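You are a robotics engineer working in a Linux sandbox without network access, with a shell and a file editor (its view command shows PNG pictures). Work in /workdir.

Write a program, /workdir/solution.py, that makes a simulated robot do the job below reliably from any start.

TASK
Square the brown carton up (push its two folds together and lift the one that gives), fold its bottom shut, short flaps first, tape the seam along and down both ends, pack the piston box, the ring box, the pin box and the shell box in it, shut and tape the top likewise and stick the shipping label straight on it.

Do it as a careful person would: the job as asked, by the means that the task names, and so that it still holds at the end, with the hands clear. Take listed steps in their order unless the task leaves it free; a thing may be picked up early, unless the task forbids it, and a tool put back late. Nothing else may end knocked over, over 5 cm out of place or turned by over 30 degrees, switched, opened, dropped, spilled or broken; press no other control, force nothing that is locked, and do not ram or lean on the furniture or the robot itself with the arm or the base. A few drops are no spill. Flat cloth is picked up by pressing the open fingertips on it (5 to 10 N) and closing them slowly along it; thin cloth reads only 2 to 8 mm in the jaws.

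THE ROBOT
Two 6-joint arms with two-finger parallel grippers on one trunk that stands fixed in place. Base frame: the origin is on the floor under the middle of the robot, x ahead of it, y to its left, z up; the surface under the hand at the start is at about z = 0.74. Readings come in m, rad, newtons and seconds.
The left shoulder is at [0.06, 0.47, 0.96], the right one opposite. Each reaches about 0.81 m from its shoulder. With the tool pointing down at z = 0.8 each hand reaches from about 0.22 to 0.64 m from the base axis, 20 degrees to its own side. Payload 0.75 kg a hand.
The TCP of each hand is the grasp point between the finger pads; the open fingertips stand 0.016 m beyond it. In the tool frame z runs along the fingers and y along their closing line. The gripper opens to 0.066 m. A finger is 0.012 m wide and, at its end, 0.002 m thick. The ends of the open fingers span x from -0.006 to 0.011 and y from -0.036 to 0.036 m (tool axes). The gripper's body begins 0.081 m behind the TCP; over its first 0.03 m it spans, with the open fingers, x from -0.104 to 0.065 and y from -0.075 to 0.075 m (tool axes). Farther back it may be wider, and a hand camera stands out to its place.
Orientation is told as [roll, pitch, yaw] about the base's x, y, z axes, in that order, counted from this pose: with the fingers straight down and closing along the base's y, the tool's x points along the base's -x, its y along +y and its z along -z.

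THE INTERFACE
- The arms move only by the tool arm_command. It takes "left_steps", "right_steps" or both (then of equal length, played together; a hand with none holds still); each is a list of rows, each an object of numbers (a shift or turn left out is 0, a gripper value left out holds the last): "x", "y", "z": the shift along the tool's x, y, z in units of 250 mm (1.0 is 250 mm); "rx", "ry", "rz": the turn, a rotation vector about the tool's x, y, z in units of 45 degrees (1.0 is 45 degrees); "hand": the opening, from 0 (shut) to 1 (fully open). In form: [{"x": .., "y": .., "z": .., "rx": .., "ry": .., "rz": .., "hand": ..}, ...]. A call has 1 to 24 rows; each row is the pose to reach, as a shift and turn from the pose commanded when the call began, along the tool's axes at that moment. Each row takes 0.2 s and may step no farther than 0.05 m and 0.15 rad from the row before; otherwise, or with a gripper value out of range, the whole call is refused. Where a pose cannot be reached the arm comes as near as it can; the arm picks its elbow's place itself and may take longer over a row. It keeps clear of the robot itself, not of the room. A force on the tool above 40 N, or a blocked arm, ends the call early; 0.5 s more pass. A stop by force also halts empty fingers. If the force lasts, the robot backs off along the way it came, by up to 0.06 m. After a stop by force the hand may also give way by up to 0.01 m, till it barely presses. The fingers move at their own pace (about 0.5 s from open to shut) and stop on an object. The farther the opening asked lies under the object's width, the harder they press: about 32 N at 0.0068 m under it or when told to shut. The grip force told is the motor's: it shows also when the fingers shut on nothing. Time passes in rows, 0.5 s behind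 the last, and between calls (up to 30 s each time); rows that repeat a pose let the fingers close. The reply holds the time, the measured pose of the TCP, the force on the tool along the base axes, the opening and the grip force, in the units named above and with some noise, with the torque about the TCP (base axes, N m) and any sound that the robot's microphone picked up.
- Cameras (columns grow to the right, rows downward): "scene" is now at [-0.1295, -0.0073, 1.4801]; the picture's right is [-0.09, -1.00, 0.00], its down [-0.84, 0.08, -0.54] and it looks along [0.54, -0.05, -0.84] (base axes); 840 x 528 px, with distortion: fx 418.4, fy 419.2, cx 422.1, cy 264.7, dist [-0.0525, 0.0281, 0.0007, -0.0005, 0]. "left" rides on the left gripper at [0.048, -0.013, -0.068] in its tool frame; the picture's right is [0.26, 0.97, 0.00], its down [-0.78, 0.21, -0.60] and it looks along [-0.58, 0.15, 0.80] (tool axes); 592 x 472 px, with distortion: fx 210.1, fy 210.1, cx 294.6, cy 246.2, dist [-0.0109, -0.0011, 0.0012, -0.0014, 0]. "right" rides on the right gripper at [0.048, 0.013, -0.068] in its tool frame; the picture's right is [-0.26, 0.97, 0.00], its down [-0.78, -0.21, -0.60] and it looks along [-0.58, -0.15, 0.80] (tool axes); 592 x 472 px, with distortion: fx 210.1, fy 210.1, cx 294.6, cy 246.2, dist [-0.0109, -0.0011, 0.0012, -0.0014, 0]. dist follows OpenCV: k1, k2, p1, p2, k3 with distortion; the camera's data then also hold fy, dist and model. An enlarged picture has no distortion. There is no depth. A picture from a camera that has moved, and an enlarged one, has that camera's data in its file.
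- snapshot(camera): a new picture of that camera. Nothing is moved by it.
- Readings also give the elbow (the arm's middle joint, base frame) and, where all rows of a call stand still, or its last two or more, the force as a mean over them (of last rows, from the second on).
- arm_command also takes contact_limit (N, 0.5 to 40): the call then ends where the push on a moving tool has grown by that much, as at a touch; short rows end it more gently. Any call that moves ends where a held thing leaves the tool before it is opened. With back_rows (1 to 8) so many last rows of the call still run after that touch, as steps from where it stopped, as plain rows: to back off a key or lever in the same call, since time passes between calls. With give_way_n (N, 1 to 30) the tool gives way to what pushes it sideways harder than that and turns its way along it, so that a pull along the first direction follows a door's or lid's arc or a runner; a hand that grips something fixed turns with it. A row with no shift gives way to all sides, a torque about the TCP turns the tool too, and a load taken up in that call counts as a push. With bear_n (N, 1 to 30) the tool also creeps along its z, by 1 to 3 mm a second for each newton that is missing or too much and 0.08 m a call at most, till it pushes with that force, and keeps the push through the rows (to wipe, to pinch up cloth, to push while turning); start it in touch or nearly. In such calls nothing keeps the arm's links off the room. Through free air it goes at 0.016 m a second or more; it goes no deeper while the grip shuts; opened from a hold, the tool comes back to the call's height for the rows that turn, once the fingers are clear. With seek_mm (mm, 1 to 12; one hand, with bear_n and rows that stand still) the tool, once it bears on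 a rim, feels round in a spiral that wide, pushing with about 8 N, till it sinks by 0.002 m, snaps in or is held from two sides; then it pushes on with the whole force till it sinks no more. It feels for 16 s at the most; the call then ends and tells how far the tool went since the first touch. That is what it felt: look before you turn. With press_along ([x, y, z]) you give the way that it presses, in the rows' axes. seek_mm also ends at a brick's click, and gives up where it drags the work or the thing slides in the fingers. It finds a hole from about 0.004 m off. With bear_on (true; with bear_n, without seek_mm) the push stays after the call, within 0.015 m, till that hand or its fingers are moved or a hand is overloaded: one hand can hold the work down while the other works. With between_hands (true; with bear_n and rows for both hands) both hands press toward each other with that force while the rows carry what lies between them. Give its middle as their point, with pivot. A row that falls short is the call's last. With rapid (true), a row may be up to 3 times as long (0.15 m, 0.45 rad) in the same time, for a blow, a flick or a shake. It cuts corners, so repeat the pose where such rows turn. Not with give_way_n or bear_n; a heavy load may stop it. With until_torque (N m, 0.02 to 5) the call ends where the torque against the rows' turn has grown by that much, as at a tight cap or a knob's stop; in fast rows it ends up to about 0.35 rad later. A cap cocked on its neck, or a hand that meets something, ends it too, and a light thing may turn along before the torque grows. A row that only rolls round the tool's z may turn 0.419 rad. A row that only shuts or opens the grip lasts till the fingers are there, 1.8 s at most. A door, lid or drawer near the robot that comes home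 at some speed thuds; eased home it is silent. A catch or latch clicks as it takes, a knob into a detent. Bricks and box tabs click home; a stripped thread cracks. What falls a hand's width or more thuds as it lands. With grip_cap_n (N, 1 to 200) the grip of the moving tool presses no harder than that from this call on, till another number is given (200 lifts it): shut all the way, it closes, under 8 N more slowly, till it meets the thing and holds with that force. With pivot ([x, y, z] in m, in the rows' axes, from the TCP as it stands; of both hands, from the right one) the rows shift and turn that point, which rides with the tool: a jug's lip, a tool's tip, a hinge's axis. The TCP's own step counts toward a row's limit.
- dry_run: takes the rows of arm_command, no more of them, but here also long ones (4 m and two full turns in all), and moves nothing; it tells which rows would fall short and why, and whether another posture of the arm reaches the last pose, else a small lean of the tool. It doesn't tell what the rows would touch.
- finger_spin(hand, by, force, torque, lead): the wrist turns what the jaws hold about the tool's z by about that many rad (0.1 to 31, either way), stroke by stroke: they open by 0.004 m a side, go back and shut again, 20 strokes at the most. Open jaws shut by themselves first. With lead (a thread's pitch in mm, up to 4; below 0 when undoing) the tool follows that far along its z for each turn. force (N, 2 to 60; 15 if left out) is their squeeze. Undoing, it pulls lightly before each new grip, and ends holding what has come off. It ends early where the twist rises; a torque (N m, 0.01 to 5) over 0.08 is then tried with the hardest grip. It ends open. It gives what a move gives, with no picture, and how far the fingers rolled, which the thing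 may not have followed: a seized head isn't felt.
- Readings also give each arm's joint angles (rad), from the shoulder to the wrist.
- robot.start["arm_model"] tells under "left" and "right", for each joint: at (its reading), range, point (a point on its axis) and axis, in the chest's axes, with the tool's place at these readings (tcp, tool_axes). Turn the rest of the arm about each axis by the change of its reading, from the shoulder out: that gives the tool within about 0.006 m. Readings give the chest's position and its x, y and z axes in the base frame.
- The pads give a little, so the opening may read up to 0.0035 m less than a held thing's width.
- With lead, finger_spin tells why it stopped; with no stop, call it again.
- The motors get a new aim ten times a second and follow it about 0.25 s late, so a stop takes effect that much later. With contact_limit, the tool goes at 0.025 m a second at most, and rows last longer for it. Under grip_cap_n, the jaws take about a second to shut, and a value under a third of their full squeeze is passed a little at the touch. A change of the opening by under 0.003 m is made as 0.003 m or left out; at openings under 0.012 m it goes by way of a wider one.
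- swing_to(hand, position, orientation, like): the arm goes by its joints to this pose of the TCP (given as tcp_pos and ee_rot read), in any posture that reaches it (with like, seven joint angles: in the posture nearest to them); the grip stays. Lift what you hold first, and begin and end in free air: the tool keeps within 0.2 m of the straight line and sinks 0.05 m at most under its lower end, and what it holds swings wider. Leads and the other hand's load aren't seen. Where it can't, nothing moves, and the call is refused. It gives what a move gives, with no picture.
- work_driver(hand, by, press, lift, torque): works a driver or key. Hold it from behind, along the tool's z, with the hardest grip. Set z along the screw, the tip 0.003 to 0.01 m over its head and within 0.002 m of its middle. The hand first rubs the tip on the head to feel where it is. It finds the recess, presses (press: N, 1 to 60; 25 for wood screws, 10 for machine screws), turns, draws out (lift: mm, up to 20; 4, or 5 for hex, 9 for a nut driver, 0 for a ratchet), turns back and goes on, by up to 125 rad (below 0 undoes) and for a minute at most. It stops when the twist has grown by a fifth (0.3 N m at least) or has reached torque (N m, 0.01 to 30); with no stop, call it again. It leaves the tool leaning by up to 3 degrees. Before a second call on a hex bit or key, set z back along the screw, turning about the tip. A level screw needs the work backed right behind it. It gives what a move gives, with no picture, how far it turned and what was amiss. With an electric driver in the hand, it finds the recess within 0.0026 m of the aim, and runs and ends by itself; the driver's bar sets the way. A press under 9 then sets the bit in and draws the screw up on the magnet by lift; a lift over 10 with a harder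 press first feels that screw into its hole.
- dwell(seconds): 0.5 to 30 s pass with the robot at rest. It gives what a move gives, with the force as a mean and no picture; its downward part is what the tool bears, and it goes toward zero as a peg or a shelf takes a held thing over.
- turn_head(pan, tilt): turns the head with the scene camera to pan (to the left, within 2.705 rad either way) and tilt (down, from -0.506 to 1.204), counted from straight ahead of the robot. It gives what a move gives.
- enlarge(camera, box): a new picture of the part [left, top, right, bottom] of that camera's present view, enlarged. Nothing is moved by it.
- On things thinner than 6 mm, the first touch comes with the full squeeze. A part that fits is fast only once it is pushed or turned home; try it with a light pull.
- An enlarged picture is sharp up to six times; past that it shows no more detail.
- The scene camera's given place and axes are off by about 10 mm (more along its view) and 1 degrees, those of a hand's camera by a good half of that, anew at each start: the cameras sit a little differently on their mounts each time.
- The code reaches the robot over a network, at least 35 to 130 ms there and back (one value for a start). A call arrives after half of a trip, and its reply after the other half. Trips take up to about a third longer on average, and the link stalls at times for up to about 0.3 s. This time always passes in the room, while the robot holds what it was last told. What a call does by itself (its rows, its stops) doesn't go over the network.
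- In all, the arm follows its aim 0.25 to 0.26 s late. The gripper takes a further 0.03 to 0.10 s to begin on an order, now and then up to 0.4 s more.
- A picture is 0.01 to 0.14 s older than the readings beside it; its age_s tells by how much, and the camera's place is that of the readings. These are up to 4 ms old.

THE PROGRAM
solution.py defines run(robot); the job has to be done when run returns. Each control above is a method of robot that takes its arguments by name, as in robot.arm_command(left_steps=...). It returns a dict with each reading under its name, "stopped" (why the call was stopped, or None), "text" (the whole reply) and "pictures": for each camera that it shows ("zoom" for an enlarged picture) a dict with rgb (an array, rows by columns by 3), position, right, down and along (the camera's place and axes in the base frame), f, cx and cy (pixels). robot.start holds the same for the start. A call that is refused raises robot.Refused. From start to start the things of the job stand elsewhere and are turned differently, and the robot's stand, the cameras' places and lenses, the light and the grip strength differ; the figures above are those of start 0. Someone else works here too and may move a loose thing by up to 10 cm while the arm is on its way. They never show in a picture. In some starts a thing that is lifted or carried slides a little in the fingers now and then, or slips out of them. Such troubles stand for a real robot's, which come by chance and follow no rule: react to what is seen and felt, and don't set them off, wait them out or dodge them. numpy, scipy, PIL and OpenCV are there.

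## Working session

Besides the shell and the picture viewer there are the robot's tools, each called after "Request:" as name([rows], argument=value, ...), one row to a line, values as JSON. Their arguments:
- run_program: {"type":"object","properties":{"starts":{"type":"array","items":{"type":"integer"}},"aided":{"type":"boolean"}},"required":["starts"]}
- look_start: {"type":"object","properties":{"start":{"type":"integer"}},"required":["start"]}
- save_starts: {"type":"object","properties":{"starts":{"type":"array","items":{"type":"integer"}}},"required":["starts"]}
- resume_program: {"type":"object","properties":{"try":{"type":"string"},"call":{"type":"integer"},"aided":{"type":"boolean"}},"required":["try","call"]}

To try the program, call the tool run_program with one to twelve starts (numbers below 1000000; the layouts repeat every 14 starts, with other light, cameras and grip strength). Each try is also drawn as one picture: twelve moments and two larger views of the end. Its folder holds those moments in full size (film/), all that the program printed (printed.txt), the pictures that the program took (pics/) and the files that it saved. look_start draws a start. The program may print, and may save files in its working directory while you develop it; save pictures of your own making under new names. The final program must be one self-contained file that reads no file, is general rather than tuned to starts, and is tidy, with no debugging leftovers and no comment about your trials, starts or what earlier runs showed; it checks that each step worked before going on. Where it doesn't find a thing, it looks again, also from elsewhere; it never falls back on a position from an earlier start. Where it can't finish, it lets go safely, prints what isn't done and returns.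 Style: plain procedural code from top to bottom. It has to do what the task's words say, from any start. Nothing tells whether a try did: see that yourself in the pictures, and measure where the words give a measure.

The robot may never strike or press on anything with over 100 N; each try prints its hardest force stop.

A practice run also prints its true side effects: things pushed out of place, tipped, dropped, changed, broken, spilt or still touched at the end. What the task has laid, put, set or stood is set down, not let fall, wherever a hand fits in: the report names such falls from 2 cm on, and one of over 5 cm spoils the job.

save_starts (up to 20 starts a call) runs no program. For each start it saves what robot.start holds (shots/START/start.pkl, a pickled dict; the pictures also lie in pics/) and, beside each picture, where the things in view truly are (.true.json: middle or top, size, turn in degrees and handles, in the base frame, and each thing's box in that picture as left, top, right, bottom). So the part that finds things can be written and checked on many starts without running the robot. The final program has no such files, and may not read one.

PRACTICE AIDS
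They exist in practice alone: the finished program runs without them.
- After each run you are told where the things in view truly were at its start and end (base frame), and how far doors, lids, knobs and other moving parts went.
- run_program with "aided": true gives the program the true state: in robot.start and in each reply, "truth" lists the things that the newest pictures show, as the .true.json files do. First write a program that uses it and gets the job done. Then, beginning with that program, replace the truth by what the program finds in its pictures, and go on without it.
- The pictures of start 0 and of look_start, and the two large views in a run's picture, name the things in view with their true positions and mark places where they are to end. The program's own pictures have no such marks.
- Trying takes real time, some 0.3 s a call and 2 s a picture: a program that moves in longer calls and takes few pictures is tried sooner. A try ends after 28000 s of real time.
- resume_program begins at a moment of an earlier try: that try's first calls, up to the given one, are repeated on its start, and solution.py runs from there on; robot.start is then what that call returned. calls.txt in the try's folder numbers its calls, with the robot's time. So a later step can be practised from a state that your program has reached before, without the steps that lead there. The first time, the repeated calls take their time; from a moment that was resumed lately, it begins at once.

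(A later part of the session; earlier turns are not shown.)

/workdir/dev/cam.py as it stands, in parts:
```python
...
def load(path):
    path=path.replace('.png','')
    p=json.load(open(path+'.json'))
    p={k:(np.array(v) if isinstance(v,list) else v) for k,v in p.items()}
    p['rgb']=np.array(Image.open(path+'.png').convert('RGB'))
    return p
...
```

View /workdir/start0/pics/000_scene.png

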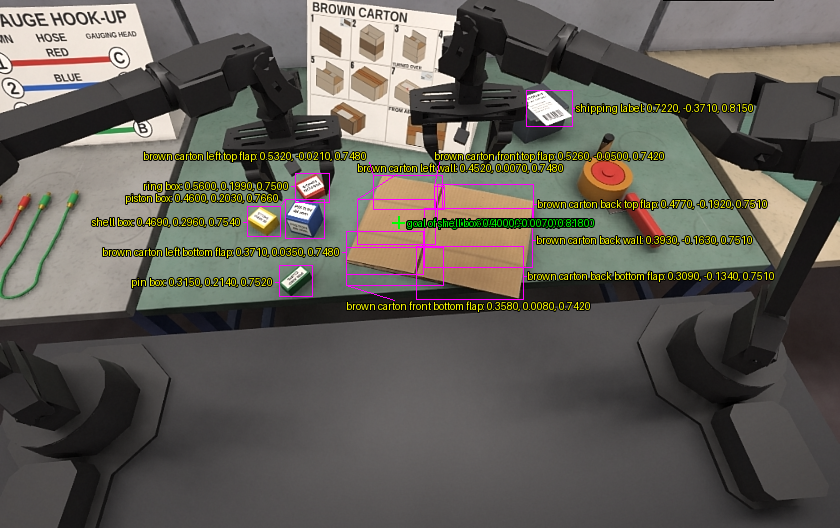

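```bash
cd /workdir; ls runs; ls runs/033_start6 runs/033_start6/pics | head -60; ls shots | head -30; ls shots/* | head; cat dev/cam.py; for r in 006 007 013 015 017 019; do ls runs/${r}_start6/*.py 2>/dev/null; done
```

```text
002_start6
003_start6
004_start6
005_start6
006_start6
007_start6
008_start6
009_start6
010_start6
011_start6
012_start6
013_start6
014_start6
015_start6
016_start6
017_start6
018_start3
018_start6
019_start6
020_start6
021_start6
022_start6
023_start6
024_start6
025_start6
026_start6
027_start6
028_start6
029_start6
030_start6
031_start6
032_start3
032_start6
032_start9
033_start6
runs/033_start6:
calls.txt
film
film.png
log.pkl
pics
printed.txt
solution.py
state_219.pkl
state_235.pkl

runs/033_start6/pics:
257_zoom.json
257_zoom.png
258_scene.json
258_scene.png
265_scene.json
265_scene.png
269_scene.json
269_scene.png
276_scene.json
276_scene.png
278_scene.json
278_scene.png
281_scene.json
281_scene.png
283_scene.json
283_scene.png
286_scene.json
286_scene.png
0
1
10
11
12
13
2
3
4
5
6
7
8
9
shots/0:
pics
start.pkl

shots/1:
pics
start.pkl

shots/10:
pics
import json,numpy as np,cv2
from PIL import Image
def load(path):
    path=path.replace('.png','')
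    p=json.load(open(path+'.json'))
    p={k:(np.array(v) if isinstance(v,list) else v) for k,v in p.items()}
    p['rgb']=np.array(Image.open(path+'.png').convert('RGB'))
    return p
def KD(p):
    return np.array([[p['f'],0,p['cx']],[0,p.get('fy',p['f']),p['cy']],[0,0,1.]]),np.array(p.get('dist',np.zeros(5)),float)
def RC(p):
    R=np.c_[p['right'],p['down'],p['along']];u,_,vt=np.linalg.svd(R);return u@vt
def proj(p,P):
    K,D=KD(p);P=np.asarray(P,float);c=(P.reshape(-1,3)-p['position'])@RC(p)
    x=c[:,0]/c[:,2];y=c[:,1]/c[:,2];r2=x*x+y*y;k=1+D[0]*r2+D[1]*r2*r2
    xd=x*k+2*D[2]*x*y+D[3]*(r2+2*x*x);yd=y*k+D[2]*(r2+2*y*y)+2*D[3]*x*y
    return np.c_[K[0,0]*xd+K[0,2],K[1,1]*yd+K[1,2]].reshape(P.shape[:-1]+(2,))
def ray(p,uv):
    K,D=KD(p);q=cv2.undistortPoints(np.array(uv,float).reshape(-1,1,2),K,D).reshape(-1,2)
    d=np.c_[q,np.ones(len(q))]@RC(p).T;return d/np.linalg.norm(d,axis=1)[:,None]
def onz(p,uv,z):
    d=ray(p,uv);return p['position']+d*((z-p['position'][2])/d[:,2])[:,None]
def ortho(p,z,x0,x1,y0,y1,res=0.0005,grid=0.02):
    X,Y=np.meshgrid(np.arange(x1,x0,-res),np.arange(y1,y0,-res),indexing='ij')
    uv=proj(p,np.dstack([X,Y,np.full_like(X,z)])).astype(np.float32)
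    im=cv2.remap(p['rgb'],uv[...,0],uv[...,1],cv2.INTER_CUBIC)
    if grid:
        for x in np.arange(np.ceil(x0/grid)*grid,x1,grid):
            r=int((x1-x)/res);im[r:r+1,::3]=(255,255,0);cv2.putText(im,'%.2f'%x,(0,r),0,0.35,(255,255,0))
        for y in np.arange(np.ceil(y0/grid)*grid,y1,grid):
            c=int((y1-y)/res);im[::3,c:c+1]=(255,255,0);cv2.putText(im,'%.2f'%y,(c,10),0,0.35,(255,255,0))
    return im
import pickle
def log(run):
    f=open(f'/workdir/runs/{run}/log.pkl','rb');L={}
    while True:
        try: e=pickle.load(f);L[e[0]]=e
        except EOFError: return L
def reading(L,n):
    while 'clock' not in L[n][3]: n-=1
    return L[n][3]
runs/006_start6/solution.py
runs/007_start6/solution.py
runs/013_start6/solution.py
runs/015_start6/solution.py
runs/017_start6/solution.py
runs/019_start6/solution.py
```

```bash
cd /workdir; for r in 006 007 013 015; do echo "=== $r"; awk '/^def run\(/{f=1} f' runs/${r}_start6/solution.py; cat runs/${r}_start6/printed.txt | cut -c1-220 | head -50; done
```

```text
=== 006
def run(robot):
    begin(robot)
    call('turn_head', pan=0.0, tilt=0.85)
    RL = rot('x', -45) @ DOWN
    RR = rot('x', 45) @ rot('z', 90) @ DOWN
    x = 0.415
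    swing('left', at_tip((x, 0.16, 0.86), RL)); grip('left', 0)
    swing('right', at_tip((x, -0.24, 0.86), RR))
    move({'left': at_tip((x, 0.15, 0.76), RL), 'right': at_tip((x, -0.23, 0.76), RR)})
    zl, zr = 0.734, 0.745
    move({'left': at_tip((x, 0.15, zl), RL), 'right': at_tip((x, -0.23, zr), RR)}, 0.04); show('left'); show('right')
    move({'left': at_tip((x, 0.135, zl), RL), 'right': at_tip((x, -0.218, zr), RR)}, 0.04); show('left'); show('right')
    zoom((x, 0.15, 0.75), 0.08); zoom((x, -0.23, 0.75), 0.08); zoom((x, -0.04, 0.8), 0.3); angles()
    mark()
    for d, h in ((0.01, 0), (0.018, 0.01), (0.018, 0.02), (0.02, 0.03), (0.022, 0.04)):
        move({'left': at_tip((x, 0.135 - d, zl), RL), 'right': at_tip((x, -0.218 + d, zr + h), RR)}, 0.03); show('left'); show('right')
        angles((h, d))
        if S['truth']['brown carton left wall']['now'] > 8: break
    zoom((x, -0.04, 0.8), 0.3)
#6  l p [0.408 0.162 0.751] lag mm [ 7 -1 -6] deg [ 0.1 -0.5  0.5] F [-16.2, 16.3, 26.0] o 0.0 22.0
#6  r p [ 0.411 -0.242  0.757] lag mm [ 4  1 -1] deg [ 0.3 -0.4 -0.5] F [-9.9, -4.2, 10.5] o 0.065 0.1
  #7 arm_command STOPPED: row 2 (left hand): the force on the tool passed its limit at 42 N (the readings
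#7  l p [0.409 0.161 0.751] lag mm [0 0 0] deg [0. 0. 0.] F [-12.6, 13.0, 19.3] o 0.0 21.8
#7  r p [ 0.412 -0.241  0.758] lag mm [0 0 0] deg [0. 0. 0.] F [0.7, 0.5, 1.0] o 0.066 0.1
#11  bbf=0.0 btf=0.0 bw=178.0 fbf=0.0 ftf=0.0 lbf=0.0 ltf=0.0 lw=2.0 rbf=-0.0 [0.415, 0.035, 0.742] -90.0 0
MARK 11  t=11
#12  l p [0.42  0.149 0.751] lag mm [ -5 -13  -6] deg [ 0.1  0.1 -0.9] F [-9.1, 21.7, 14.6] o 0.0 22.2
#12  r p [ 0.414 -0.233  0.759] lag mm [ 1 13 -2] deg [ 0.6 -0.3  0.1] F [-8.2, -17.5, 8.7] o 0.066 0.2
#12 (0, 0.01) bbf=0.0 btf=0.0 bw=178.0 fbf=0.1 ftf=0.0 lbf=0.0 ltf=0.0 lw=2.0 rbf=-0.0 [0.423, 0.036, 0.742] -91.0 0
#13  l p [0.425 0.149 0.751] lag mm [-10 -20  -6] deg [-0.2  0.1 -2. ] F [-11.8, 30.3, 18.4] o 0.0 21.7
#13  r p [ 0.415 -0.232  0.758] lag mm [ 0 21  8] deg [ 1.1 -0.9  0.6] F [-6.6, -24.5, 9.2] o 0.066 0.1
#13 (0.01, 0.018) bbf=0.0 btf=0.0 bw=178.0 fbf=0.1 ftf=0.1 lbf=0.0 ltf=0.0 lw=2.0 rbf=0.0 [0.427, 0.036, 0.742] -92.0 0
#14  l p [0.426 0.148 0.751] lag mm [-11 -20  -6] deg [-0.3  0.1 -2.1] F [-9.8, 27.4, 15.6] o 0.0 21.8
#14  r p [ 0.414 -0.232  0.76 ] lag mm [ 1 21 17] deg [ 1.6 -2.2  1.5] F [1.3, -16.7, -3.8] o 0.066 0.0
#14 (0.02, 0.018) bbf=0.0 btf=0.0 bw=178.0 fbf=0.1 ftf=0.1 lbf=0.0 ltf=0.0 lw=2.0 rbf=0.0 [0.427, 0.036, 0.742] -92.0 0
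#15  l p [0.426 0.148 0.751] lag mm [-11 -22  -6] deg [-0.3  0.1 -2.1] F [-9.4, 29.2, 17.0] o 0.0 22.0
#15  r p [ 0.416 -0.232  0.768] lag mm [-1 22 18] deg [ 2.  -2.3  1.8] F [-1.4, -18.8, -3.4] o 0.066 0.1
#15 (0.03, 0.02) bbf=0.0 btf=0.0 bw=174.9 fbf=0.1 ftf=0.1 lbf=0.0 ltf=0.0 lw=5.1 rbf=0.0 [0.428, 0.035, 0.742] -92.0 0
#16  l p [0.428 0.147 0.751] lag mm [-13 -23  -6] deg [-0.3  0.2 -2.2] F [-13.0, 31.4, 19.4] o 0.0 21.9
#16  r p [ 0.418 -0.231  0.777] lag mm [-3 24 20] deg [ 2.  -2.   1.9] F [0.9, -23.4, -1.6] o 0.066 0.0
#16 (0.04, 0.022) bbf=0.0 btf=0.0 bw=171.7 fbf=0.3 ftf=0.1 lbf=0.0 ltf=0.0 lw=8.3 rbf=0.0 [0.43, 0.034, 0.742] -92.0 0
=== 007
def run(robot):
    begin(robot, ('006_start6', 11))
    RL = rot('x', -45) @ DOWN
    RR = rot('x', 45) @ rot('z', 90) @ DOWN
    x = 0.415
    zl, zr = 0.734, 0.745
    for d, h in ((0.01, 0), (0.018, 0.01), (0.018, 0.02), (0.02, 0.03), (0.022, 0.04)):
        move({'left': at_tip((x, 0.135 - d, zl), RL), 'right': at_tip((x, -0.218 + d, zr + h), RR)}, 0.03)
    for a, r, yl in ((30, 0.135, 0.125), (45, 0.14, 0.135), (60, 0.14, 0.14), (75, 0.14, 0.14), (90, 0.14, 0.14), (105, 0.14, 0.14)):
        move({'left': at_tip((x+0.008, yl, 0.739), RL), 'right': at_tip((x, -0.07 - r * np.cos(np.radians(a)), 0.745 + r * np.sin(np.radians(a))), RR)}, 0.05); show('left'); show('right')
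        zoom((x, -0.0, 0.82), 0.3); angles(a)
    mark()
    move({'right': shifted(S['aim']['right'], (0, -0.12, 0.0))}, 0.05)
    zoom((x, -0.0, 0.82), 0.3); angles()
    call('dwell', seconds=10); angles()
#17  l p [0.43  0.15  0.752] lag mm [ -7 -13  -1] deg [-0.7  0.3 -1.7] F [-5.0, 15.8, 6.4] o 0.0 22.1
#17  r p [ 0.419 -0.22   0.811] lag mm [-4 21 13] deg [ 1.5 -1.7  2.4] F [0.0, -16.2, 1.6] o 0.066 0.1
#18 30 bbf=0.0 btf=0.0 bw=158.2 fbf=0.3 ftf=0.1 lbf=0.0 ltf=0.0 lw=21.8 rbf=0.0 [0.432, 0.037, 0.742] -93.0 0
#19  l p [0.431 0.153 0.752] lag mm [-8 -7 -1] deg [-0.4  0.4 -1.3] F [1.6, 5.1, 1.3] o 0.0 22.2
#19  r p [ 0.42  -0.196  0.846] lag mm [-5 16  9] deg [ 0.8 -1.5  2.2] F [-0.1, -10.7, 1.8] o 0.066 0.2
#20 45 bbf=0.0 bw=142.4 fbf=0.3 lbf=0.0 ltf=0.0 lw=37.6 rbf=0.0 rtf=-0.0 rw=37.6 [0.433, 0.04, 0.742] -93.0 0
#21  l p [0.43  0.156 0.752] lag mm [-8 -4 -1] deg [-0.   0.3 -1.3] F [4.5, 4.4, 3.2] o 0.0 22.1
#21  r p [ 0.422 -0.165  0.875] lag mm [-7 14  2] deg [ 0.2 -1.1  2.2] F [0.3, -10.6, 7.6] o 0.066 0.1
#22 60 bbf=0.0 bw=126.7 fbf=0.3 lbf=0.0 ltf=0.0 lw=53.3 rbf=0.0 rtf=-0.0 rw=53.3 [0.432, 0.042, 0.742] -92.0 0
#23  l p [0.43  0.156 0.752] lag mm [-7 -5 -1] deg [-0.   0.3 -1.2] F [3.3, 2.7, 3.3] o 0.0 21.2
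#23  r p [ 0.421 -0.128  0.897] lag mm [-6 10 -5] deg [-0.2  0.5  1. ] F [-1.6, -6.8, 6.7] o 0.066 0.0
#24 75 bbf=0.0 bw=109.5 fbf=0.3 lbf=0.0 ltf=0.0 lw=70.5 rbf=0.0 rtf=-0.0 rw=70.5 [0.431, 0.042, 0.742] -93.0 0
#25  l p [0.43  0.156 0.752] lag mm [-7 -5 -1] deg [ 0.   0.2 -1.3] F [4.4, 1.9, 0.7] o 0.0 22.3
#25  r p [ 0.419 -0.087  0.906] lag mm [ -4   6 -10] deg [-0.5  0.9  0.5] F [-2.6, -5.6, 5.3] o 0.066 0.0
#26 90 bbf=0.0 bw=92.7 fbf=0.3 lbf=0.0 ltf=0.0 lw=87.3 rbf=0.0 rtf=-0.0 rw=87.3 [0.429, 0.041, 0.743] -94.0 1
#27  l p [0.43  0.157 0.751] lag mm [-7 -6 -1] deg [ 0.1  0.1 -1.2] F [1.9, 4.6, 2.4] o 0.0 21.8
#27  r p [ 0.422 -0.056  0.902] lag mm [ -7  11 -11] deg [-0.3  0.8  1.1] F [-2.9, -8.1, 5.2] o 0.066 0.1
#28 105 bbf=0.0 btf=0.0 bw=70.2 lbf=0.0 ltf=0.0 lw=109.8 rbf=0.0 rtf=-0.0 rw=109.8 [0.427, 0.018, 0.746] -94.0 2
MARK 28  t=26
#30  bbf=0.0 bw=125.6 ftf=1.2 lbf=0.0 ltf=0.0 lw=54.4 rbf=0.0 rtf=-0.0 rw=54.4 [0.424, 0.041, 0.742] -92.0 0
#31  bbf=0.0 bw=128.8 ftf=1.2 lbf=0.0 ltf=0.0 lw=51.2 rbf=0.0 rtf=-0.0 rw=51.2 [0.423, 0.04, 0.742] -92.0 0
=== 013
def run(robot):
    begin(robot, ('008_start6', 32))
    move({'right': [arc(147, 0.135)]}, 0.05); angles()
    move({'right': [arc(120, 0.14), arc(100, 0.14), arc(80, 0.15), arc(65, 0.18)]}, 0.1); picture(); angles(); print(walls())
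    c = S['truth']['brown carton']; B = pose((c['centre'][0], c['centre'][1], 0.818), rot('z', c['yaw'] + 90))
    def both(B, gap, tilt):
        return {'left': on_face(B, (0, 0.1085 + gap, 0), vec(0, -1, 0), vec(1, 0, 0), tilt), 'right': on_face(B, (0, -0.1085 - gap, 0), vec(0, 1, 0), vec(-1, 0, 0), tilt)}
    g = both(B, 0.03, 40)
    swing('left', shifted(g['left'], (0, 0, 0.06))); grip('left', 0.06); grip('right', 0.06)
    move(g); print(joints('left'), joints('right'))
    move(both(B, -0.008, 40), 0.04); show('left'); show('right'); picture(); angles()
    path = {'left': [], 'right': []}
    for t in np.linspace(0, 1, 10)[1:]:
        a = 90 * t
        h = 0.128 * np.sin(np.radians(a)) + 0.0785 * np.cos(np.radians(a)) + 0.015 * min(1, 4 * t)
        Bt = pose(B[:3, 3] * (1 - t) + t * vec(0.38, 0, 0), rot('z', (c['yaw'] + 90) * (1 - t)) @ rot('y', a)); Bt[2, 3] = 0.74 + h
        for k, T in both(Bt, -0.008, 40 - 55 * t).items(): path[k].append(T)
    move(path, 0.08, turn=0.4); show('left'); show('right'); picture(); angles(); print(walls())
    Bt[2, 3] = 0.867
    move(both(Bt, -0.008, -15), 0.04); move(both(Bt, 0.03, -15), 0.05); picture(); angles(); print(walls())
    mark()
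    def flap(s, a, r, tilt):
        p = vec(0.388, s * (0.105 - r * np.sin(np.radians(a)) + 0.0045 * np.cos(np.radians(a))), 0.914 + r * np.cos(np.radians(a)) + 0.0045 * np.sin(np.radians(a)))
        return at_tip(p, rot('x', -s * tilt) @ rot('y', -10) @ DOWN)
    move({h: shifted(S['aim'][h], (0, -SIDE[h] * 0.02, 0.1)) for h in HANDS})
    for h in HANDS: swing(h, flap(-SIDE[h], -25, 0.07, 40)); grip(h, 0)
    for way in ([(0, 0.062, 40), (30, 0.06, 35), (60, 0.055, 30), (90, 0.05, 22)], [(120, 0.045, 15), (146, 0.045, 10)], [(120, 0.045, 15), (90, 0.05, 20), (40, 0.08, 30)]):
        move({h: [flap(-SIDE[h], *w) for w in way] for h in HANDS}, 0.06); show('left'); show('right'); picture(); angles()
    mark()
#33  bbf=0.0 btf=0.0 bw=45.0 fbf=0.3 lbf=0.0 lw=135.0 rbf=0.0 rtf=-0.0 rw=135.0 [0.427, 0.051, 0.742] -90.0 0
#35  bbf=0.0 btf=0.0 bw=96.3 lbf=0.0 ltf=0.0 lw=83.7 rbf=0.0 rtf=-0.0 rw=83.7 [0.426, 0.065, 0.742] -91.0 0
{'backwb': [0.426, 0.049, 0.895], 'leftwl': [0.427, 0.164, 0.818], 'rightwr': [0.425, -0.05, 0.818]}
[ 0.257  0.517  1.96   1.232  0.906 -2.264] [ 0.562  0.576  1.819  1.356  0.716 -2.079]
#40  l p [0.424 0.186 0.824] lag mm [ 4 -4  4] deg [-0.5 -0.8  0.1] F [-4.2, 4.4, 3.1] o 0.0601 0.3
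#40  r p [ 0.421 -0.058  0.828] lag mm [3 7 0] deg [ 0.4  0.1 -0.2] F [-5.0, -6.0, -0.2] o 0.0601 0.1
#41  bbf=0.0 btf=0.0 bw=96.3 lbf=0.0 ltf=0.0 lw=83.7 rbf=0.0 rtf=-0.0 rw=83.7 [0.426, 0.074, 0.742] -92.0 0
#43  l p [0.382 0.123 0.88 ] lag mm [-6 -5  3] deg [-0.2 -0.1 -0.7] F [1.6, 4.4, 1.1] o 0.0601 0.5
#43  r p [ 0.38  -0.124  0.872] lag mm [-4  6 11] deg [ 1.  -0.7  0.5] F [2.6, -3.7, -5.2] o 0.0601 0.4
#44  bw=87.8 fbf=0.3 ftf=1.1 lbf=0.0 ltf=0.0 lw=92.2 rbf=0.0 rtf=-0.0 rw=92.2 [0.312, 0.001, 0.882] -92.0 96
{'backwb': [0.465, 0.002, 0.867], 'leftwl': [0.392, 0.109, 0.876], 'rightwr': [0.385, -0.105, 0.873]}
#47  bw=87.2 fbf=0.3 ftf=1.1 lbf=0.0 ltf=0.0 lw=92.8 rbf=0.0 rtf=-0.0 rw=92.8 [0.309, 0.002, 0.866] -93.0 90
{'backwb': [0.463, 0.001, 0.866], 'leftwl': [0.391, 0.108, 0.866], 'rightwr': [0.38, -0.105, 0.866]}
MARK 47  t=52
#53  l p [0.384 0.062 0.931] lag mm [ 1 -1  2] deg [ 0.5 -0.1 -0.3] F [-2.2, 2.1, 2.7] o 0.0 22.1
#53  r p [ 0.383 -0.06   0.933] lag mm [ 2 -1  0] deg [-0.3 -0.   0.4] F [-3.6, -1.6, 2.8] o 0.0 20.0
#54  bbf=0.0 bw=87.6 fbf=0.1 lbf=88.6 ltf=0.0 lw=92.4 rbf=90.5 rtf=-0.0 rw=92.4 [0.308, 0.002, 0.866] -93.0 90
#55  l p [0.384 0.08  0.895] lag mm [ 1 -1 -1] deg [ 0.6 -0.3 -0.3] F [-1.4, 2.0, 3.8] o 0.0 21.5
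#55  r p [ 0.382 -0.078  0.895] lag mm [ 3 -1  0] deg [-0.2 -0.2  0.2] F [-3.1, -2.5, 2.0] o 0.0 19.8
#56  bbf=0.0 bw=89.1 fbf=-5.5 lbf=144.1 ltf=0.0 lw=90.9 rbf=143.9 rtf=-0.0 rw=90.9 [0.305, 0.002, 0.866] -93.0 90
#57  l p [0.387 0.065 0.971] lag mm [-2  0 21] deg [-1.8 -1.6  0.2] F [4.4, -4.4, 0.5] o 0.0 21.6
#57  r p [ 0.384 -0.064  0.969] lag mm [ 1 -1 23] deg [ 1.9 -1.7  0.1] F [5.2, 5.5, 1.0] o 0.0 19.6
#58  bbf=0.0 bw=90.2 fbf=-1.5 lbf=74.6 ltf=-0.0 lw=89.8 rbf=74.9 rtf=-0.0 rw=89.8 [0.305, 0.002, 0.866] -92.0 90
MARK 58  t=68
=== 015
def run(robot):
    begin(robot, ('013_start6', 58))
    C = true_frame()
    move({h: shifted(S['aim'][h], (0, -SIDE[h] * 0.1, 0.06)) for h in HANDS})
    G = pose((0.35, -0.02, TABLE), rot('z', -40))
    way = [ends(C, 0.03, 0.22, 65), ends(C, 0.03, 0.125, 40), ends(C, -0.006, 0.125, 40)] + [ends(blend(C, G, t), -0.006, 0.125, 40) for t in np.linspace(0, 1, 7)[1:]] + [ends(G, 0.03, 0.125, 40), ends(G, 0.03, 0.24, 70)]
    P = {h: [w[h] for w in way] for h in HANDS}
    for h in HANDS: grip(h, 0.06); goto(h, P[h])
    move({h: P[h][1] for h in HANDS})
    move({h: P[h][2:-2] for h in HANDS}, 0.05); show('left'); show('right')
    move({h: P[h][-2:] for h in HANDS}, 0.1)
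    for h in HANDS: park(h)
    C = true_frame(); angles(); mark()
    H = 0.177; EL = {'left': 35, 'right': 55}; RO = {'left': 180, 'right': 0}
    for h in HANDS:
        P[h] = [long_flap(C, h, H, a, 0.06, EL[h], 0, RO[h]) for a in (-30, 0, 15, 30, 45, 60, 75, 90)]
        grip(h, 0); goto(h, [shifted(P[h][0], (0, 0, 0.08))] + P[h])
    move({h: P[h][0] for h in HANDS})
    for a, b in ((1, 4), (4, 6), (6, 8)):
        move({h: P[h][a:b] for h in HANDS}, 0.05); show('left'); show('right'); picture(); angles()
    mark()
#73  l p [0.257 0.061 0.87 ] lag mm [ 2 -5  5] deg [-1.  -0.7  0.3] F [-0.2, 4.7, 0.9] o 0.0597 0.0
#73  r p [ 0.441 -0.1    0.868] lag mm [0 4 7] deg [ 0.7 -0.7  0.7] F [-7.7, -5.3, 2.3] o 0.0601 0.0
#78  bbf=0.0 fbf=-1.4 lbf=74.4 rbf=74.8 rw=89.9 [0.301, -0.069, 0.866] -45.0 90
MARK 78  t=99
Traceback (most recent call last):
  File "solution.py", line 300, in run
    grip(h, 0); goto(h, [shifted(P[h][0], (0, 0, 0.08))] + P[h])
                ~~~~^^^^^^^^^^^^^^^^^^^^^^^^^^^^^^^^^^^^^^^^^^^^
  File "solution.py", line 152, in goto
    raise RuntimeError('out of reach %s %.2f' % (hand, room))
RuntimeError: out of reach left -9.00
```

```bash
cd /workdir; for r in 017 019 027 030 031; do echo "=== $r"; awk '/^def run\(/{f=1} f' runs/${r}_start6/solution.py; done; cat runs/019_start6/printed.txt | cut -c1-200 | head -40
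```

```text
=== 017
def run(robot):
    begin(robot, ('015_start6', 78))
    C = true_frame(); H = 0.174
    way = [(-0.017, H + 0.07), (-0.017, H + 0.015), (-0.014, H - 0.036), (0.0, H - 0.036)]
    P = {h: [straddle(C, h, *w) for w in way] for h in HANDS}
    for h in HANDS: grip(h, 0.066); goto(h, P[h])
    move({h: P[h][1:3] for h in HANDS}, 0.05); show('left'); show('right'); picture(); angles()
    for w in (0.04, 0.024, 0.018, 0.015):
        move({h: [straddle(C, h, 0.009 - w / 2, H - 0.036)] * 4 for h in HANDS}, 0.05, {h: w for h in HANDS}); show('left'); show('right'); picture(); angles()
    move({h: [P[h][2]] * 3 for h in HANDS}, 0.03, {h: 0.066 for h in HANDS})
    move({h: P[h][0] for h in HANDS}, 0.08); picture(); angles()
    for h in HANDS: park(h)
    C = true_frame(); angles(); mark()
    H = 0.177; EL = {'left': 35, 'right': 55}; RO = {'left': 180, 'right': 0}
    for h in HANDS:
        P[h] = [long_flap(C, h, H, a, 0.06, EL[h], 0, RO[h]) for a in (-20, 0, 15, 30, 45, 60, 75, 90)]
        grip(h, 0); goto(h, [shifted(P[h][0], (0, -SIDE[h] * 0.04, 0.04))] + P[h])
    move({h: P[h][0] for h in HANDS})
    for a, b in ((1, 4), (4, 6), (6, 8)):
        move({h: P[h][a:b] for h in HANDS}, 0.05); show('left'); show('right'); picture(); angles()
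    mark()
=== 019
def run(robot):
    begin(robot, ('017_start6', 107))
    C = true_frame(); P = {}
    H = 0.177; EL = {'left': 35, 'right': 55}; RO = {'left': 180, 'right': 0}; X = {'left': -0.02, 'right': 0.0}
    for h in HANDS:
        P[h] = [long_flap(C, h, H, a, 0.06 - a / 9000, EL[h], X[h], RO[h]) for a in (-20, 0, 15, 30, 45, 60, 75, 86)]
        grip(h, 0); goto(h, [shifted(P[h][0], (0, -SIDE[h] * 0.04, 0.04))] + P[h])
    move({h: P[h][0] for h in HANDS}); show('left'); show('right')
    move({h: P[h][1:] for h in HANDS}, 0.05); show('left'); show('right'); picture(); angles()
    move({'left': [presser(C, -0.02, -0.012, H + 0.010), presser(C, -0.02, -0.012, H + 0.001)]}, 0.03); show('left'); picture(); angles()
    move({'right': shifted(S['aim']['right'], (0, -0.04, 0.08))}, 0.1); picture(); angles()
    C = true_frame(); S['C'] = C; zoom(apply(C, (0, 0, H)), 0.16); picture('left')
    G = pose((0.34, -0.469, 0.769), rot('z', 10)); T = G @ pose((0.038, 0, 0.002), rot('y', -30) @ DOWN)
    grip('right', 0.045); park('right'); up = solve('right', shifted(T, (0.02, 0, 0.3)), 1); swing('right', np.r_[PARKED, up[3:]]); swing('right', up)
    low = solve('right', shifted(T, (0, 0, 0.025)), -1); swing('right', low); move({'right': T}, 0.04); show('right')
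    grip('right', 0); S['load']['right'] = (0.48, apply(inv(HOLD), (0.11, 0, 0)))
    move({'right': shifted(T, (0, 0, 0.025))}, 0.05); swing('right', up); show('right')
    swing('right', solve('right', gun_at(C, 0.2, 0.22, 245), 1)); show('right'); picture(); gun_truth(C); angles()
    mark()
    def step(way, v=0.04):
        move({'right': [gun_at(C, *w) for w in way]}, v, turn=0.3); show('right', way[-1]); zoom(apply(C, (0.05, 0, H)), 0.16); gun_truth(C); angles()
    step([(0.15, 0.125, 235), (0.125, 0.125, 235)])
    step([(0.114, 0.125, 235)])
    step([(0.114, 0.17, 240)])
    step([(0.113, 0.18, 245), (0.108, 0.188, 250), (0.10, 0.189, 255), (0.07, 0.189, 258)])
    step([(0.03, 0.189, 250)])
    picture('left'); mark()
=== 027
def run(robot):
    global HOLD
    begin(robot, ('019_start6', 137)); S['load'] = {h: (0, np.zeros(3)) for h in HANDS}; HOLD = hold(30)
    picture(); C = carton_now(); H = 0.177; X = 0.1085
    move({'left': [presser(C, -0.02, -0.018, H + 0.003), presser(C, -0.02, -0.016, H - 0.04)]}, 0.03); show('left')
    t = S['truth']['red tape gun']; G = pose(t['handles'][0], rot('z', t['yaw'] + 12))
    E = pose((0.245, -0.0335, -0.029))
    arc = [G @ E @ pose(R=rot('y', a)) @ inv(E) @ hold(a) for a in np.linspace(0, 30, 4)]
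    over = shifted(arc[0], (0, 0, 0.15))
    goto({'right': [over] + arc}, {'right': 0.066})
    move({'right': arc[0]}, 0.06)
    grip('right', 0); S['load']['right'] = (0.3, np.zeros(3))
    move({'right': arc[1:]}, 0.08)
    S['load']['right'] = (0.48, apply(inv(HOLD), (0.11, 0, 0)))
    move({'right': pose((0.45, -0.42, 1.1), arc[-1][:3, :3])}); picture(); gun_report()
    swing({'right': [np.r_[S['q']['right'][:5], 0.2], solve('right', gun_at(C, 0.19, 0.2, 250), 1)]}, 0.15); picture(); gun_report(); print(inv(HOLD))
    move({'right': gun_at(C, 0.15, H - 0.06, 210)}, 0.1); gun_report()
    move({'right': gun_at(C, 0.135, H - 0.06, 210)}, 0.1); gun_report()
    mark()
    def go(x, z, phi, normal, force, speed=0.04):
        move({'right': rolling(C, x, z, phi, normal, force)}, speed); gun_report('%d %d %d %d %dN' % (x * 1000, z * 1000, phi, normal, force), False)
    for z in (0.06, 0.04, 0.02, 0, -0.012, -0.024): go(X, H - z, 210, 0, 5.5)
    go(0.097, H + 0.002, 240, 90, 2); go(0.097, H + 0.002, 265, 90, 7)
    for x in (0.08, 0.06): go(x, H + 0.002, 270, 90, 7)
    zoom((0.42, -0.08, 0.9), 0.15); mark()
    if apply(inv(C) @ true_gun(measured('right') @ inv(HOLD)), ROLLER)[0] > 0.08: return
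    move({'left': [presser(C, -0.02, -0.016, H + 0.02), presser(C, -0.02, 0.05, H + 0.02), presser(C, -0.02, 0.05, H - 0.035)]}, 0.06); gun_report('left back', False)
    for x in (0.02, -0.02, -0.06, -0.095): go(x, H + 0.002, 275, 90, 7)
    zoom((0.35, -0.02, 0.9), 0.17); mark()
    go(-0.1, H + 0.002, 300, 90, 3); go(-X - 0.012, H + 0.002, 320, 135, 0); go(-X - 0.003, H - 0.006, 320, 180, 0)
    for z in (0.006, 0.02, 0.04, 0.06): go(-X, H - z, 322, 180, 5.5)
    zoom((0.33, 0.0, 0.9), 0.17); mark()
=== 030
def run(robot):
    global HOLD
    begin(robot, ('029_start6', 178)); HOLD = S['HOLD']
    picture(); H = 0.177; X = 0.1085; C = carton_now()
    def go(x, z, phi, normal, force, speed=0.04):
        move({'right': rolling(C, x, z, phi, normal, force)}, speed); gun_report('%d %d %d %d %dN' % (x * 1000, z * 1000, phi, normal, force), False)
    move({'left': presser(C, -0.02, 0.048, H - 0.06)}, 0.05); show('left'); angles()
    C = C @ pose((0, -0.004, 0))
    for f in (2, 3, 4, 5, 6): go(-X, H - 0.01, 325, 180, f)
    for z in (0.02, 0.03, 0.04, 0.05, 0.06, 0.07): go(-X, H - z, 325, 180, 6)
    show('left'); angles(); mark()
    go(-X - 0.01, H - 0.07, 325, 180, 0)
    for d in (0.02, 0.035, 0.05, 0.065, 0.08, 0.095): go(-X - d, H - 0.05, 310, 180, 0)
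    go(-X - 0.05, H + 0.04, 290, 180, 0, 0.1); go(0.1, H + 0.1, 275, 180, 0, 0.1)
    move({'left': presser(C, -0.02, 0.05, H + 0.06)}); gun_report('', False)
    zoom((0.3, -0.03, 0.9), 0.17); mark()
=== 031
def run(robot):
    global HOLD
    begin(robot, ('030_start6', 191)); HOLD = S['HOLD']
    picture(); H = 0.177; X = 0.1085; C = carton_now()
    def go(x, z, phi, normal, force, speed=0.04):
        move({'right': rolling(C, x, z, phi, normal, force)}, speed); gun_report('%d %d %d %d %dN' % (x * 1000, z * 1000, phi, normal, force), False)
    go(-X, H - 0.05, 325, 180, 2)
    for phi in (318, 310, 302, 294, 286): go(-X - 0.002, H - 0.045, phi, 180, 1.5)
    zoom((0.3, -0.03, 0.9), 0.17)
    for z in (-0.03, -0.01, 0.01, 0.03, 0.05, 0.07): go(-X - 0.012, H + z, 290, 180, 0)
    go(0.1, H + 0.1, 275, 180, 0, 0.1)
    move({'left': presser(C, -0.02, 0.05, H + 0.06)}); gun_report('', False)
    zoom((0.3, -0.03, 0.9), 0.17); mark()
#115  l p [0.42  0.082 0.984] lag mm [ 2  0 -2] deg [0.1 0.1 0.3] F [-7.2, 3.5, -0.8] o 0.0 20.1
#115  r p [ 0.27  -0.091  0.986] lag mm [0 0 0] deg [-0.   0.   0.4] F [-0.9, -4.8, -1.2] o 0.0 22.0
#116  l p [0.364 0.026 0.948] lag mm [  1   2 -10] deg [0.8 0.2 0.2] F [1.0, 0.6, 6.1] o 0.0 20.1
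#116  r p [ 0.328 -0.034  0.956] lag mm [ -1  -3 -14] deg [-1.5  1.   0. ] F [0.5, 1.7, 9.2] o 0.0 21.8
#117  bbf=68.6 btf=0.5 bw=92.7 fbf=70.5 ftf=1.5 lbf=104.4 lw=87.3 rbf=104.7 rw=87.3 [0.302, -0.067, 0.866] -45.0 90
#118  l p [0.343 0.003 0.939] lag mm [-3  0 -9] deg [ 1.   0.2 -0.3] F [0.8, 2.4, 6.5] o 0.0 20.5
#119  bbf=77.5 btf=-0.7 bw=92.7 fbf=78.3 ftf=3.9 lbf=103.5 lw=87.3 rbf=103.2 rw=87.3 [0.3, -0.069, 0.866] -45.0 90
#121  bbf=78.0 btf=-0.7 bw=92.6 fbf=78.6 lbf=98.2 lw=87.4 rbf=97.4 rw=87.4 [0.299, -0.071, 0.866] -45.0 90
  #130 arm_command STOPPED: row 4 (right hand): the force on the tool passed its limit at 47 N (the reading
#130  r p [ 0.396 -0.463  0.805] lag mm [0 0 0] deg [0. 0. 0.] F [-2.4, 0.6, 1.9] o 0.0455 0.9
#133  r p [ 0.398 -0.461  1.075] lag mm [ 0 -2 -4] deg [ 0.2  0.6 -0.2] F [0.4, 1.0, -2.0] o 0.0 22.1
#136  r p [ 0.571 -0.24   1.131] lag mm [ 2  1 -6] deg [-0.1  0.5 -0.1] F [-6.5, -1.7, -2.3] o 0.0 22.1
   gun centre [ 0.351 -0.238  0.029] phi -10 side 61 []
#137  bbf=76.5 btf=-0.5 bw=92.6 fbf=77.0 lbf=97.6 lw=87.4 rbf=97.2 rw=87.4 [0.299, -0.071, 0.866] -45.0 90
MARK 137  t=168
#138 (0.125, 0.125, 235) r p [ 0.54  -0.205  1.014] lag mm [-1  0 -7] deg [-0.2  0.6  0.1] F [6.8, 1.0, 0.2] o 0.0 21.8
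   gun centre [ 0.351 -0.238  0.029] phi -10 side 61 []
#139  bbf=76.1 btf=-0.5 bw=92.6 fbf=76.6 lbf=97.6 lw=87.4 rbf=97.2 rw=87.4 [0.299, -0.071, 0.866] -45.0 90
#140 (0.114, 0.125, 235) r p [ 0.533 -0.197  1.013] lag mm [-1  0 -6] deg [-0.2  0.5  0.1] F [6.7, 1.5, -0.2] o 0.0 21.8
   gun centre [ 0.351 -0.238  0.029] phi -10 side 61 []
#141  bbf=76.0 btf=-0.5 bw=92.6 fbf=76.5 lbf=97.6 lw=87.4 rbf=97.2 rw=87.4 [0.299, -0.071, 0.866] -45.0 90
#142 (0.114, 0.17, 240) r p [ 0.522 -0.189  1.071] lag mm [ 0  0 -7] deg [-0.6  0.7  0.2] F [-0.4, -0.5, -2.8] o 0.0 21.5
   gun centre [ 0.351 -0.238  0.029] phi -10 side 61 []
#143  bbf=75.9 btf=-0.5 bw=92.6 fbf=76.4 lbf=97.6 lw=87.4 rbf=97.2 rw=87.4 [0.299, -0.071, 0.866] -45.0 90
#144 (0.07, 0.189, 258) r p [ 0.452 -0.119  1.121] lag mm [ 2  0 -7] deg [-0.6  0.6  0. ] F [5.4, 3.2, 2.2] o 0.0 21.8
   gun centre [ 0.351 -0.238  0.029] phi -10 side 61 []
#145  bbf=75.6 btf=-0.5 bw=92.6 fbf=76.1 lbf=97.5 lw=87.4 rbf=97.2 rw=87.4 [0.299, -0.071, 0.866] -45.0 90
#146 (0.03, 0.189, 250) r p [ 0.441 -0.108  1.108] lag mm [ 2  0 -5] deg [-0.4  0.8  0.2] F [1.0, 1.3, 2.1] o 0.0 22.2
   gun centre [ 0.351 -0.238  0.029] phi -10 side 61 []
#147  bbf=75.6 btf=-0.5 bw=92.6 fbf=76.1 lbf=97.5 lw=87.4 rbf=97.2 rw=87.4 [0.299, -0.071, 0.866] -45.0 90
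MARK 148  t=181
```

```bash
cd /workdir; cat dev/errfit.py; python3 dev/errfit.py 2>&1 | tail -30; cat start0/pics/000_left.json; cat shots/0/pics/*scene.true.json | python3 -c "
import json,sys
d=json.load(sys.stdin)
for t in (d if isinstance(d,list) else d.get('things',d)): print(t)
" | cut -c1-330
```

```text
import sys; sys.path.insert(0,'/workdir/dev')
from cam import *
exec(open('/workdir/dev/core.py').read())
from scipy.optimize import least_squares
np.set_printoptions(precision=2, suppress=True, linewidth=200)
h='left'; S['load']={h:(0,np.zeros(3))}
def grav(q):
    def e(q):
        T=forward(h,q); return 9.81*(2.0*UPPER_ARM*np.cos(q[1]+ARM_OFFSET)+1.66*FOREARM*np.cos(q[1]+q[2])+0.108*T[2,2])
    return (np.array([e(q+d) for d in 1e-4*np.eye(6)])-e(q))/1e-4
for run,last in (('032_start3',97),('032_start9',999)):
    D=[];prev=None
    for n,(n_,name,args,r,aim) in log(run).items():
        if name=='dwell' and n<=last:
            S['now']=r; t=[t for t in r['truth'] if t['name']=='pin box'][0]
            q=solve(h,measured(h),np.sign(joints(h)[4]))
            D.append((q,np.array(t['centre']),t['yaw'],t.get('tilt',0),np.sign(q-prev) if prev is not None else np.zeros(6),grav(q))); prev=q
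    print(run,len(D))
    for model in ('none','off','off+grav','off+grav+sgn','off+grav+dir','off+scale+grav','off+grav+base'):
        def res(v):
            out=[]
            for q,c,yaw,tilt,way,g in D:
                dq=np.zeros(6)
                if 'off' in model: dq+=v[6:12]
                if 'grav' in model: dq-=v[12:18]*g
                if 'sgn' in model: dq-=v[18:24]*np.tanh(g/0.05)
                if 'dir' in model: dq-=v[18:24]*way
                if 'scale' in model: dq+=v[18:24]*q
                T=forward(h,q+np.radians(dq))@pose(v[:3]/1000,Rotation.from_rotvec(np.radians(v[3:6])).as_matrix()@DOWN)
                if 'base' in model: T=pose(v[18:21]/1000,Rotation.from_rotvec(np.radians(np.r_[v[21:23],0])).as_matrix())@T
                y=np.radians(yaw)
                out.append(np.r_[(T[:3,3]-c)*1000,(np.degrees(np.arccos(T[2,2]))-tilt),np.degrees(T[1,0]*np.cos(y)-T[0,0]*np.sin(y))])
            return np.r_[np.ravel(out),v*0.02]
        s=least_squares(res,np.zeros(24),loss='soft_l1'); r=res(s.x)[:-24].reshape(-1,5)
        print('%-16s'%model,'rms',np.sqrt((r**2).mean(0)),'hold',s.x[:6],'off',s.x[6:12],'g',s.x[12:18],'x',s.x[18:])
        if model=='off+grav': R=r
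    print(np.round(R[:,:3].T,0).astype(int))
032_start3 39
none             rms [3.03 4.74 3.67 1.22 1.1 ] hold [ 2.57  1.11 15.82 -0.33  1.55 -2.94] off [0. 0. 0. 0. 0. 0.] g [0. 0. 0. 0. 0. 0.] x [0. 0. 0. 0. 0. 0.]
off              rms [2.04 3.24 2.44 0.72 0.96] hold [ 2.72 -0.04 15.34  0.    1.18 -1.57] off [-0.09  0.46 -0.62 -0.78  1.23  1.58] g [0. 0. 0. 0. 0. 0.] x [0. 0. 0. 0. 0. 0.]
off+grav         rms [2.01 3.04 2.15 0.64 0.9 ] hold [ 2.91  0.11 15.64  0.07  1.1  -1.57] off [-0.1   0.73 -1.74 -0.77  1.19  1.58] g [-0.   -0.04  0.19  0.52  0.61  0.  ] x [0. 0. 0. 0. 0. 0.]
off+grav+sgn     rms [1.97 3.07 2.14 0.63 0.91] hold [ 2.94  0.08 15.78  0.07  1.1  -1.56] off [-0.11  0.32 -0.83 -0.76  1.18  1.58] g [ 0.   -0.03  0.18  0.58  0.87 -0.  ] x [-0.    0.32 -0.83 -0.04 -0.15  0.  ]
off+grav+dir     rms [2.13 2.96 2.15 0.67 0.88] hold [ 3.08  0.09 15.7   0.09  1.16 -1.59] off [-0.08  0.75 -1.69 -0.84  1.16  1.59] g [-0.   -0.05  0.18  0.55  0.6  -0.  ] x [ 0.06 -0.01 -0.03 -0.03  0.09 -0.32]
off+scale+grav   rms [1.77 2.95 1.99 0.71 0.88] hold [ 2.88  0.05 15.87  0.14  1.15 -1.56] off [ 0.18 -1.42 -0.61 -0.78  1.19  1.55] g [0.   0.26 0.   0.81 0.58 0.  ] x [-0.39 -1.54  0.08  0.22 -0.39  0.24]
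off+grav+base    rms [1.84 2.85 1.99 0.71 0.81] hold [ 2.91 -0.02 15.51  0.21  0.85 -1.61] off [ 0.11 -0.1  -0.05 -0.84  1.09  1.69] g [-0.   -0.01  0.06  0.9   0.86  0.  ] x [ 2.66 -0.53  3.08  0.04  0.09  0.  ]
[[-4 -1 -4  2  4 -4  0  0 -1 -1  0  1  1  0  0  1 -1 -1  0 -1  0  1 -1 -2  0 -2 -2  2  2 -3  0  0 -3 -5 -2  2  1  3  0]
 [-5 -8 -5 -5  0  0 -2 -1  2 -2  2 -1 -1  1 -2  1  1  0  1  1  2  2 -1 -1  0 -3  0  2  1 -1 -2  2  5  4  8  6  3  5  1]
 [ 0 -4 -5  0  3 -5 -4 -2 -1 -3  0  0  0 -1  0 -1 -1  0  0  0  0 -1  1 -2  0 -1  1 -2  1  2  2  5  1  0  4  0  5 -2  1]]
032_start9 44
none             rms [9.18 7.92 5.72 1.9  1.63] hold [ 5.02 -0.39 10.52 -0.2   0.56  1.32] off [0. 0. 0. 0. 0. 0.] g [0. 0. 0. 0. 0. 0.] x [0. 0. 0. 0. 0. 0.]
off              rms [1.63 2.05 1.8  0.71 0.91] hold [ 2.36  0.34  8.46  0.26  0.06 -0.16] off [ 1.32  0.09  0.09 -2.42 -0.79  0.18] g [0. 0. 0. 0. 0. 0.] x [0. 0. 0. 0. 0. 0.]
off+grav         rms [1.07 1.96 1.36 0.74 0.76] hold [ 2.12  0.01  9.6   0.39 -0.15 -0.18] off [ 1.3  -0.82  0.52 -2.35 -0.91  0.13] g [-0.    0.09 -0.09  0.96  1.03  0.  ] x [0. 0. 0. 0. 0. 0.]
off+grav+sgn     rms [1.07 1.96 1.36 0.74 0.77] hold [ 2.11  0.    9.6   0.39 -0.15 -0.16] off [ 1.3  -0.41  0.26 -2.35 -0.91  0.15] g [ 0.    0.09 -0.09  0.94  1.05 -0.  ] x [-0.   -0.41  0.26  0.01 -0.01  0.  ]
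off+grav+dir     rms [1.06 1.94 1.36 0.74 0.75] hold [ 2.05  0.03  9.66  0.38 -0.16 -0.14] off [ 1.29 -0.85  0.54 -2.33 -0.92  0.14] g [-0.    0.09 -0.09  0.96  1.03 -0.  ] x [-0.04  0.01  0.04 -0.02 -0.    0.04]
off+scale+grav   rms [1.12 1.91 1.24 0.71 0.76] hold [ 2.02  0.03  9.91  0.41 -0.13 -0.16] off [ 1.21 -1.21  1.   -2.35 -0.9   0.13] g [-0.    0.13 -0.1   0.92  0.89  0.  ] x [ 0.12 -0.18 -0.12  0.2  -0.2   0.06]
off+grav+base    rms [1.07 1.28 1.44 0.69 0.67] hold [ 2.   -0.08 10.13  0.38 -0.05  0.01] off [ 0.81  0.28 -0.61 -2.34 -0.87 -0.03] g [ 0.    0.01  0.03  0.74  0.77 -0.  ] x [-2.85  3.85 -0.96  0.29 -0.12  0.  ]
[[-1 -1 -1  0  3  0  0  0  1  1  1  1 -1 -1  2  1 -1  1  1  0  1  1  0  0  0 -1 -1  2  0 -2  0 -1  0 -1  0  1  0  0  2  1  2  1  0 -1]
 [-2  0  0 -2  3  0  0 -2  2  0 -1  3 -1 -1  2 -2  0 -2  0 -1  0 -1 -1  0  2  4 -1  1  2  0 -3  2  2  4  2  1  4  1  1  0  5 -2 -2  2]
 [ 0  1  0  0  1 -1 -1 -1  0 -1  0  1  0 -1 -1 -2 -1 -2 -1  0 -1  0  0  0  0  3 -1  0 -1  1  1  4 -1  1  0  0  1 -1  2  4 -2  1  2  1]]
{"position": [0.2772, 0.128, 1.0724], "right": [-0.2561, 0.9665, 0.0114], "down": [0.7808, 0.1999, 0.5919], "along": [0.5699, 0.1605, -0.8059], "f": 210.1, "cx": 294.6, "cy": 246.2, "fy": 210.1, "dist": [-0.0109, -0.0011, 0.0012, -0.0014, 0], "model": "radial", "age_s": 0.036}{'name': 'piston box', 'centre': [0.46, 0.203, 0.766], 'size': [0.054, 0.054, 0.052], 'yaw': -112.0, 'tilt': 0, 'foot_top_z': [0.74, 0.792], 'box': [285, 199, 324, 238]}
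{'name': 'brown carton inside', 'top': [0.4, -0.007, 0.818], 'size': [0.198, 0.138], 'yaw': -109.0}
{'name': 'ring box', 'centre': [0.56, 0.199, 0.75], 'size': [0.056, 0.056, 0.02], 'yaw': 121.0, 'tilt': 0, 'foot_top_z': [0.74, 0.76], 'box': [295, 173, 329, 202]}
{'name': 'pin box', 'centre': [0.315, 0.214, 0.752], 'size': [0.056, 0.028, 0.024], 'yaw': 135.0, 'tilt': 0, 'foot_top_z': [0.74, 0.764], 'box': [279, 265, 312, 296]}
{'name': 'shell box', 'centre': [0.469, 0.296, 0.754], 'size': [0.05, 0.04, 0.028], 'yaw': 52.0, 'tilt': 0, 'foot_top_z': [0.74, 0.768], 'box': [247, 206, 280, 236]}
{'name': 'shipping label', 'centre': [0.722, -0.371, 0.815], 'size': [0.076, 0.114, 0.0], 'yaw': -67.0, 'tilt': 0, 'foot_top_z': [0.814, 0.816], 'box': [526, 90, 572, 126]}
{'name': 'brown carton left bottom flap', 'centre': [0.371, 0.035, 0.748], 'handles': [[0.335, 0.022, 0.749]], 'moves': 'turns', 'axis': [-0.33, -0.94, 0.03], 'pivot': [0.408, 0.022, 0.748], 'now': 0.0, 'shut_open': [90.0, 0.0], 'box': [346, 231, 423, 274]}
{'name': 'brown carton back bottom flap', 'centre': [0.309, -0.134, 0.751], 'handles': [[0.27, -0.156, 0.751]], 'moves': 'turns', 'axis': [-0.33, -0.94, 0.0], 'pivot': [0.345, -0.146, 0.751], 'now': 0.0, 'shut_open': [90.0, 0.0], 'box': [416, 246, 523, 299]}
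{'name': 'brown carton back wall', 'centre': [0.393, -0.163, 0.751], 'moves': 'turns', 'axis': [-0.94, 0.33, 0.0], 'pivot': [0.358, -0.262, 0.749], 'now': 178.0, 'shut_open': [90.0, 0.0], 'box': [424, 208, 532, 267]}
{'name': 'brown carton front bottom flap', 'centre': [0.358, 0.008, 0.742], 'handles': [[0.341, 0.05, 0.742]], 'moves': 'turns', 'axis': [0.33, 0.94, 0.0], 'pivot': [0.394, -0.005, 0.742], 'now': 0.0, 'shut_open': [90.0, 0.0], 'box': [346, 247, 443, 285]}
{'name': 'brown carton left wall', 'centre': [0.452, 0.007, 0.748], 'moves': 'turns', 'axis': [-0.94, 0.33, 0.0], 'pivot': [0.427, -0.064, 0.749], 'now': 2.0, 'shut_open': [90.0, 0.0], 'box': [357, 199, 435, 244]}
{'name': 'brown carton back top flap', 'centre': [0.477, -0.192, 0.751], 'handles': [[0.505, -0.202, 0.751]], 'moves': 'turns', 'axis': [0.33, 0.94, 0.0], 'pivot': [0.441, -0.18, 0.751], 'now': 0.0, 'shut_open': [90.0, 0.0], 'box': [437, 184, 533, 227]}
{'name': 'brown carton front top flap', 'centre': [0.526, -0.05, 0.742], 'handles': [[0.554, -0.06, 0.742]], 'moves': 'turns', 'axis': [-0.33, -0.94, 0.0], 'pivot': [0.49, -0.038, 0.742], 'now': 0.0, 'shut_open': [90.0, 0.0], 'box': [434, 186, 444, 209]}
{'name': 'brown carton left top flap', 'centre': [0.532, -0.021, 0.748], 'handles': [[0.56, -0.03, 0.748]], 'moves': 'turns', 'axis': [0.33, 0.94, -0.03], 'pivot': [0.496, -0.008, 0.748], 'now': 0.0, 'shut_open': [90.0, 0.0], 'box': [373, 175, 442, 209]}
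```

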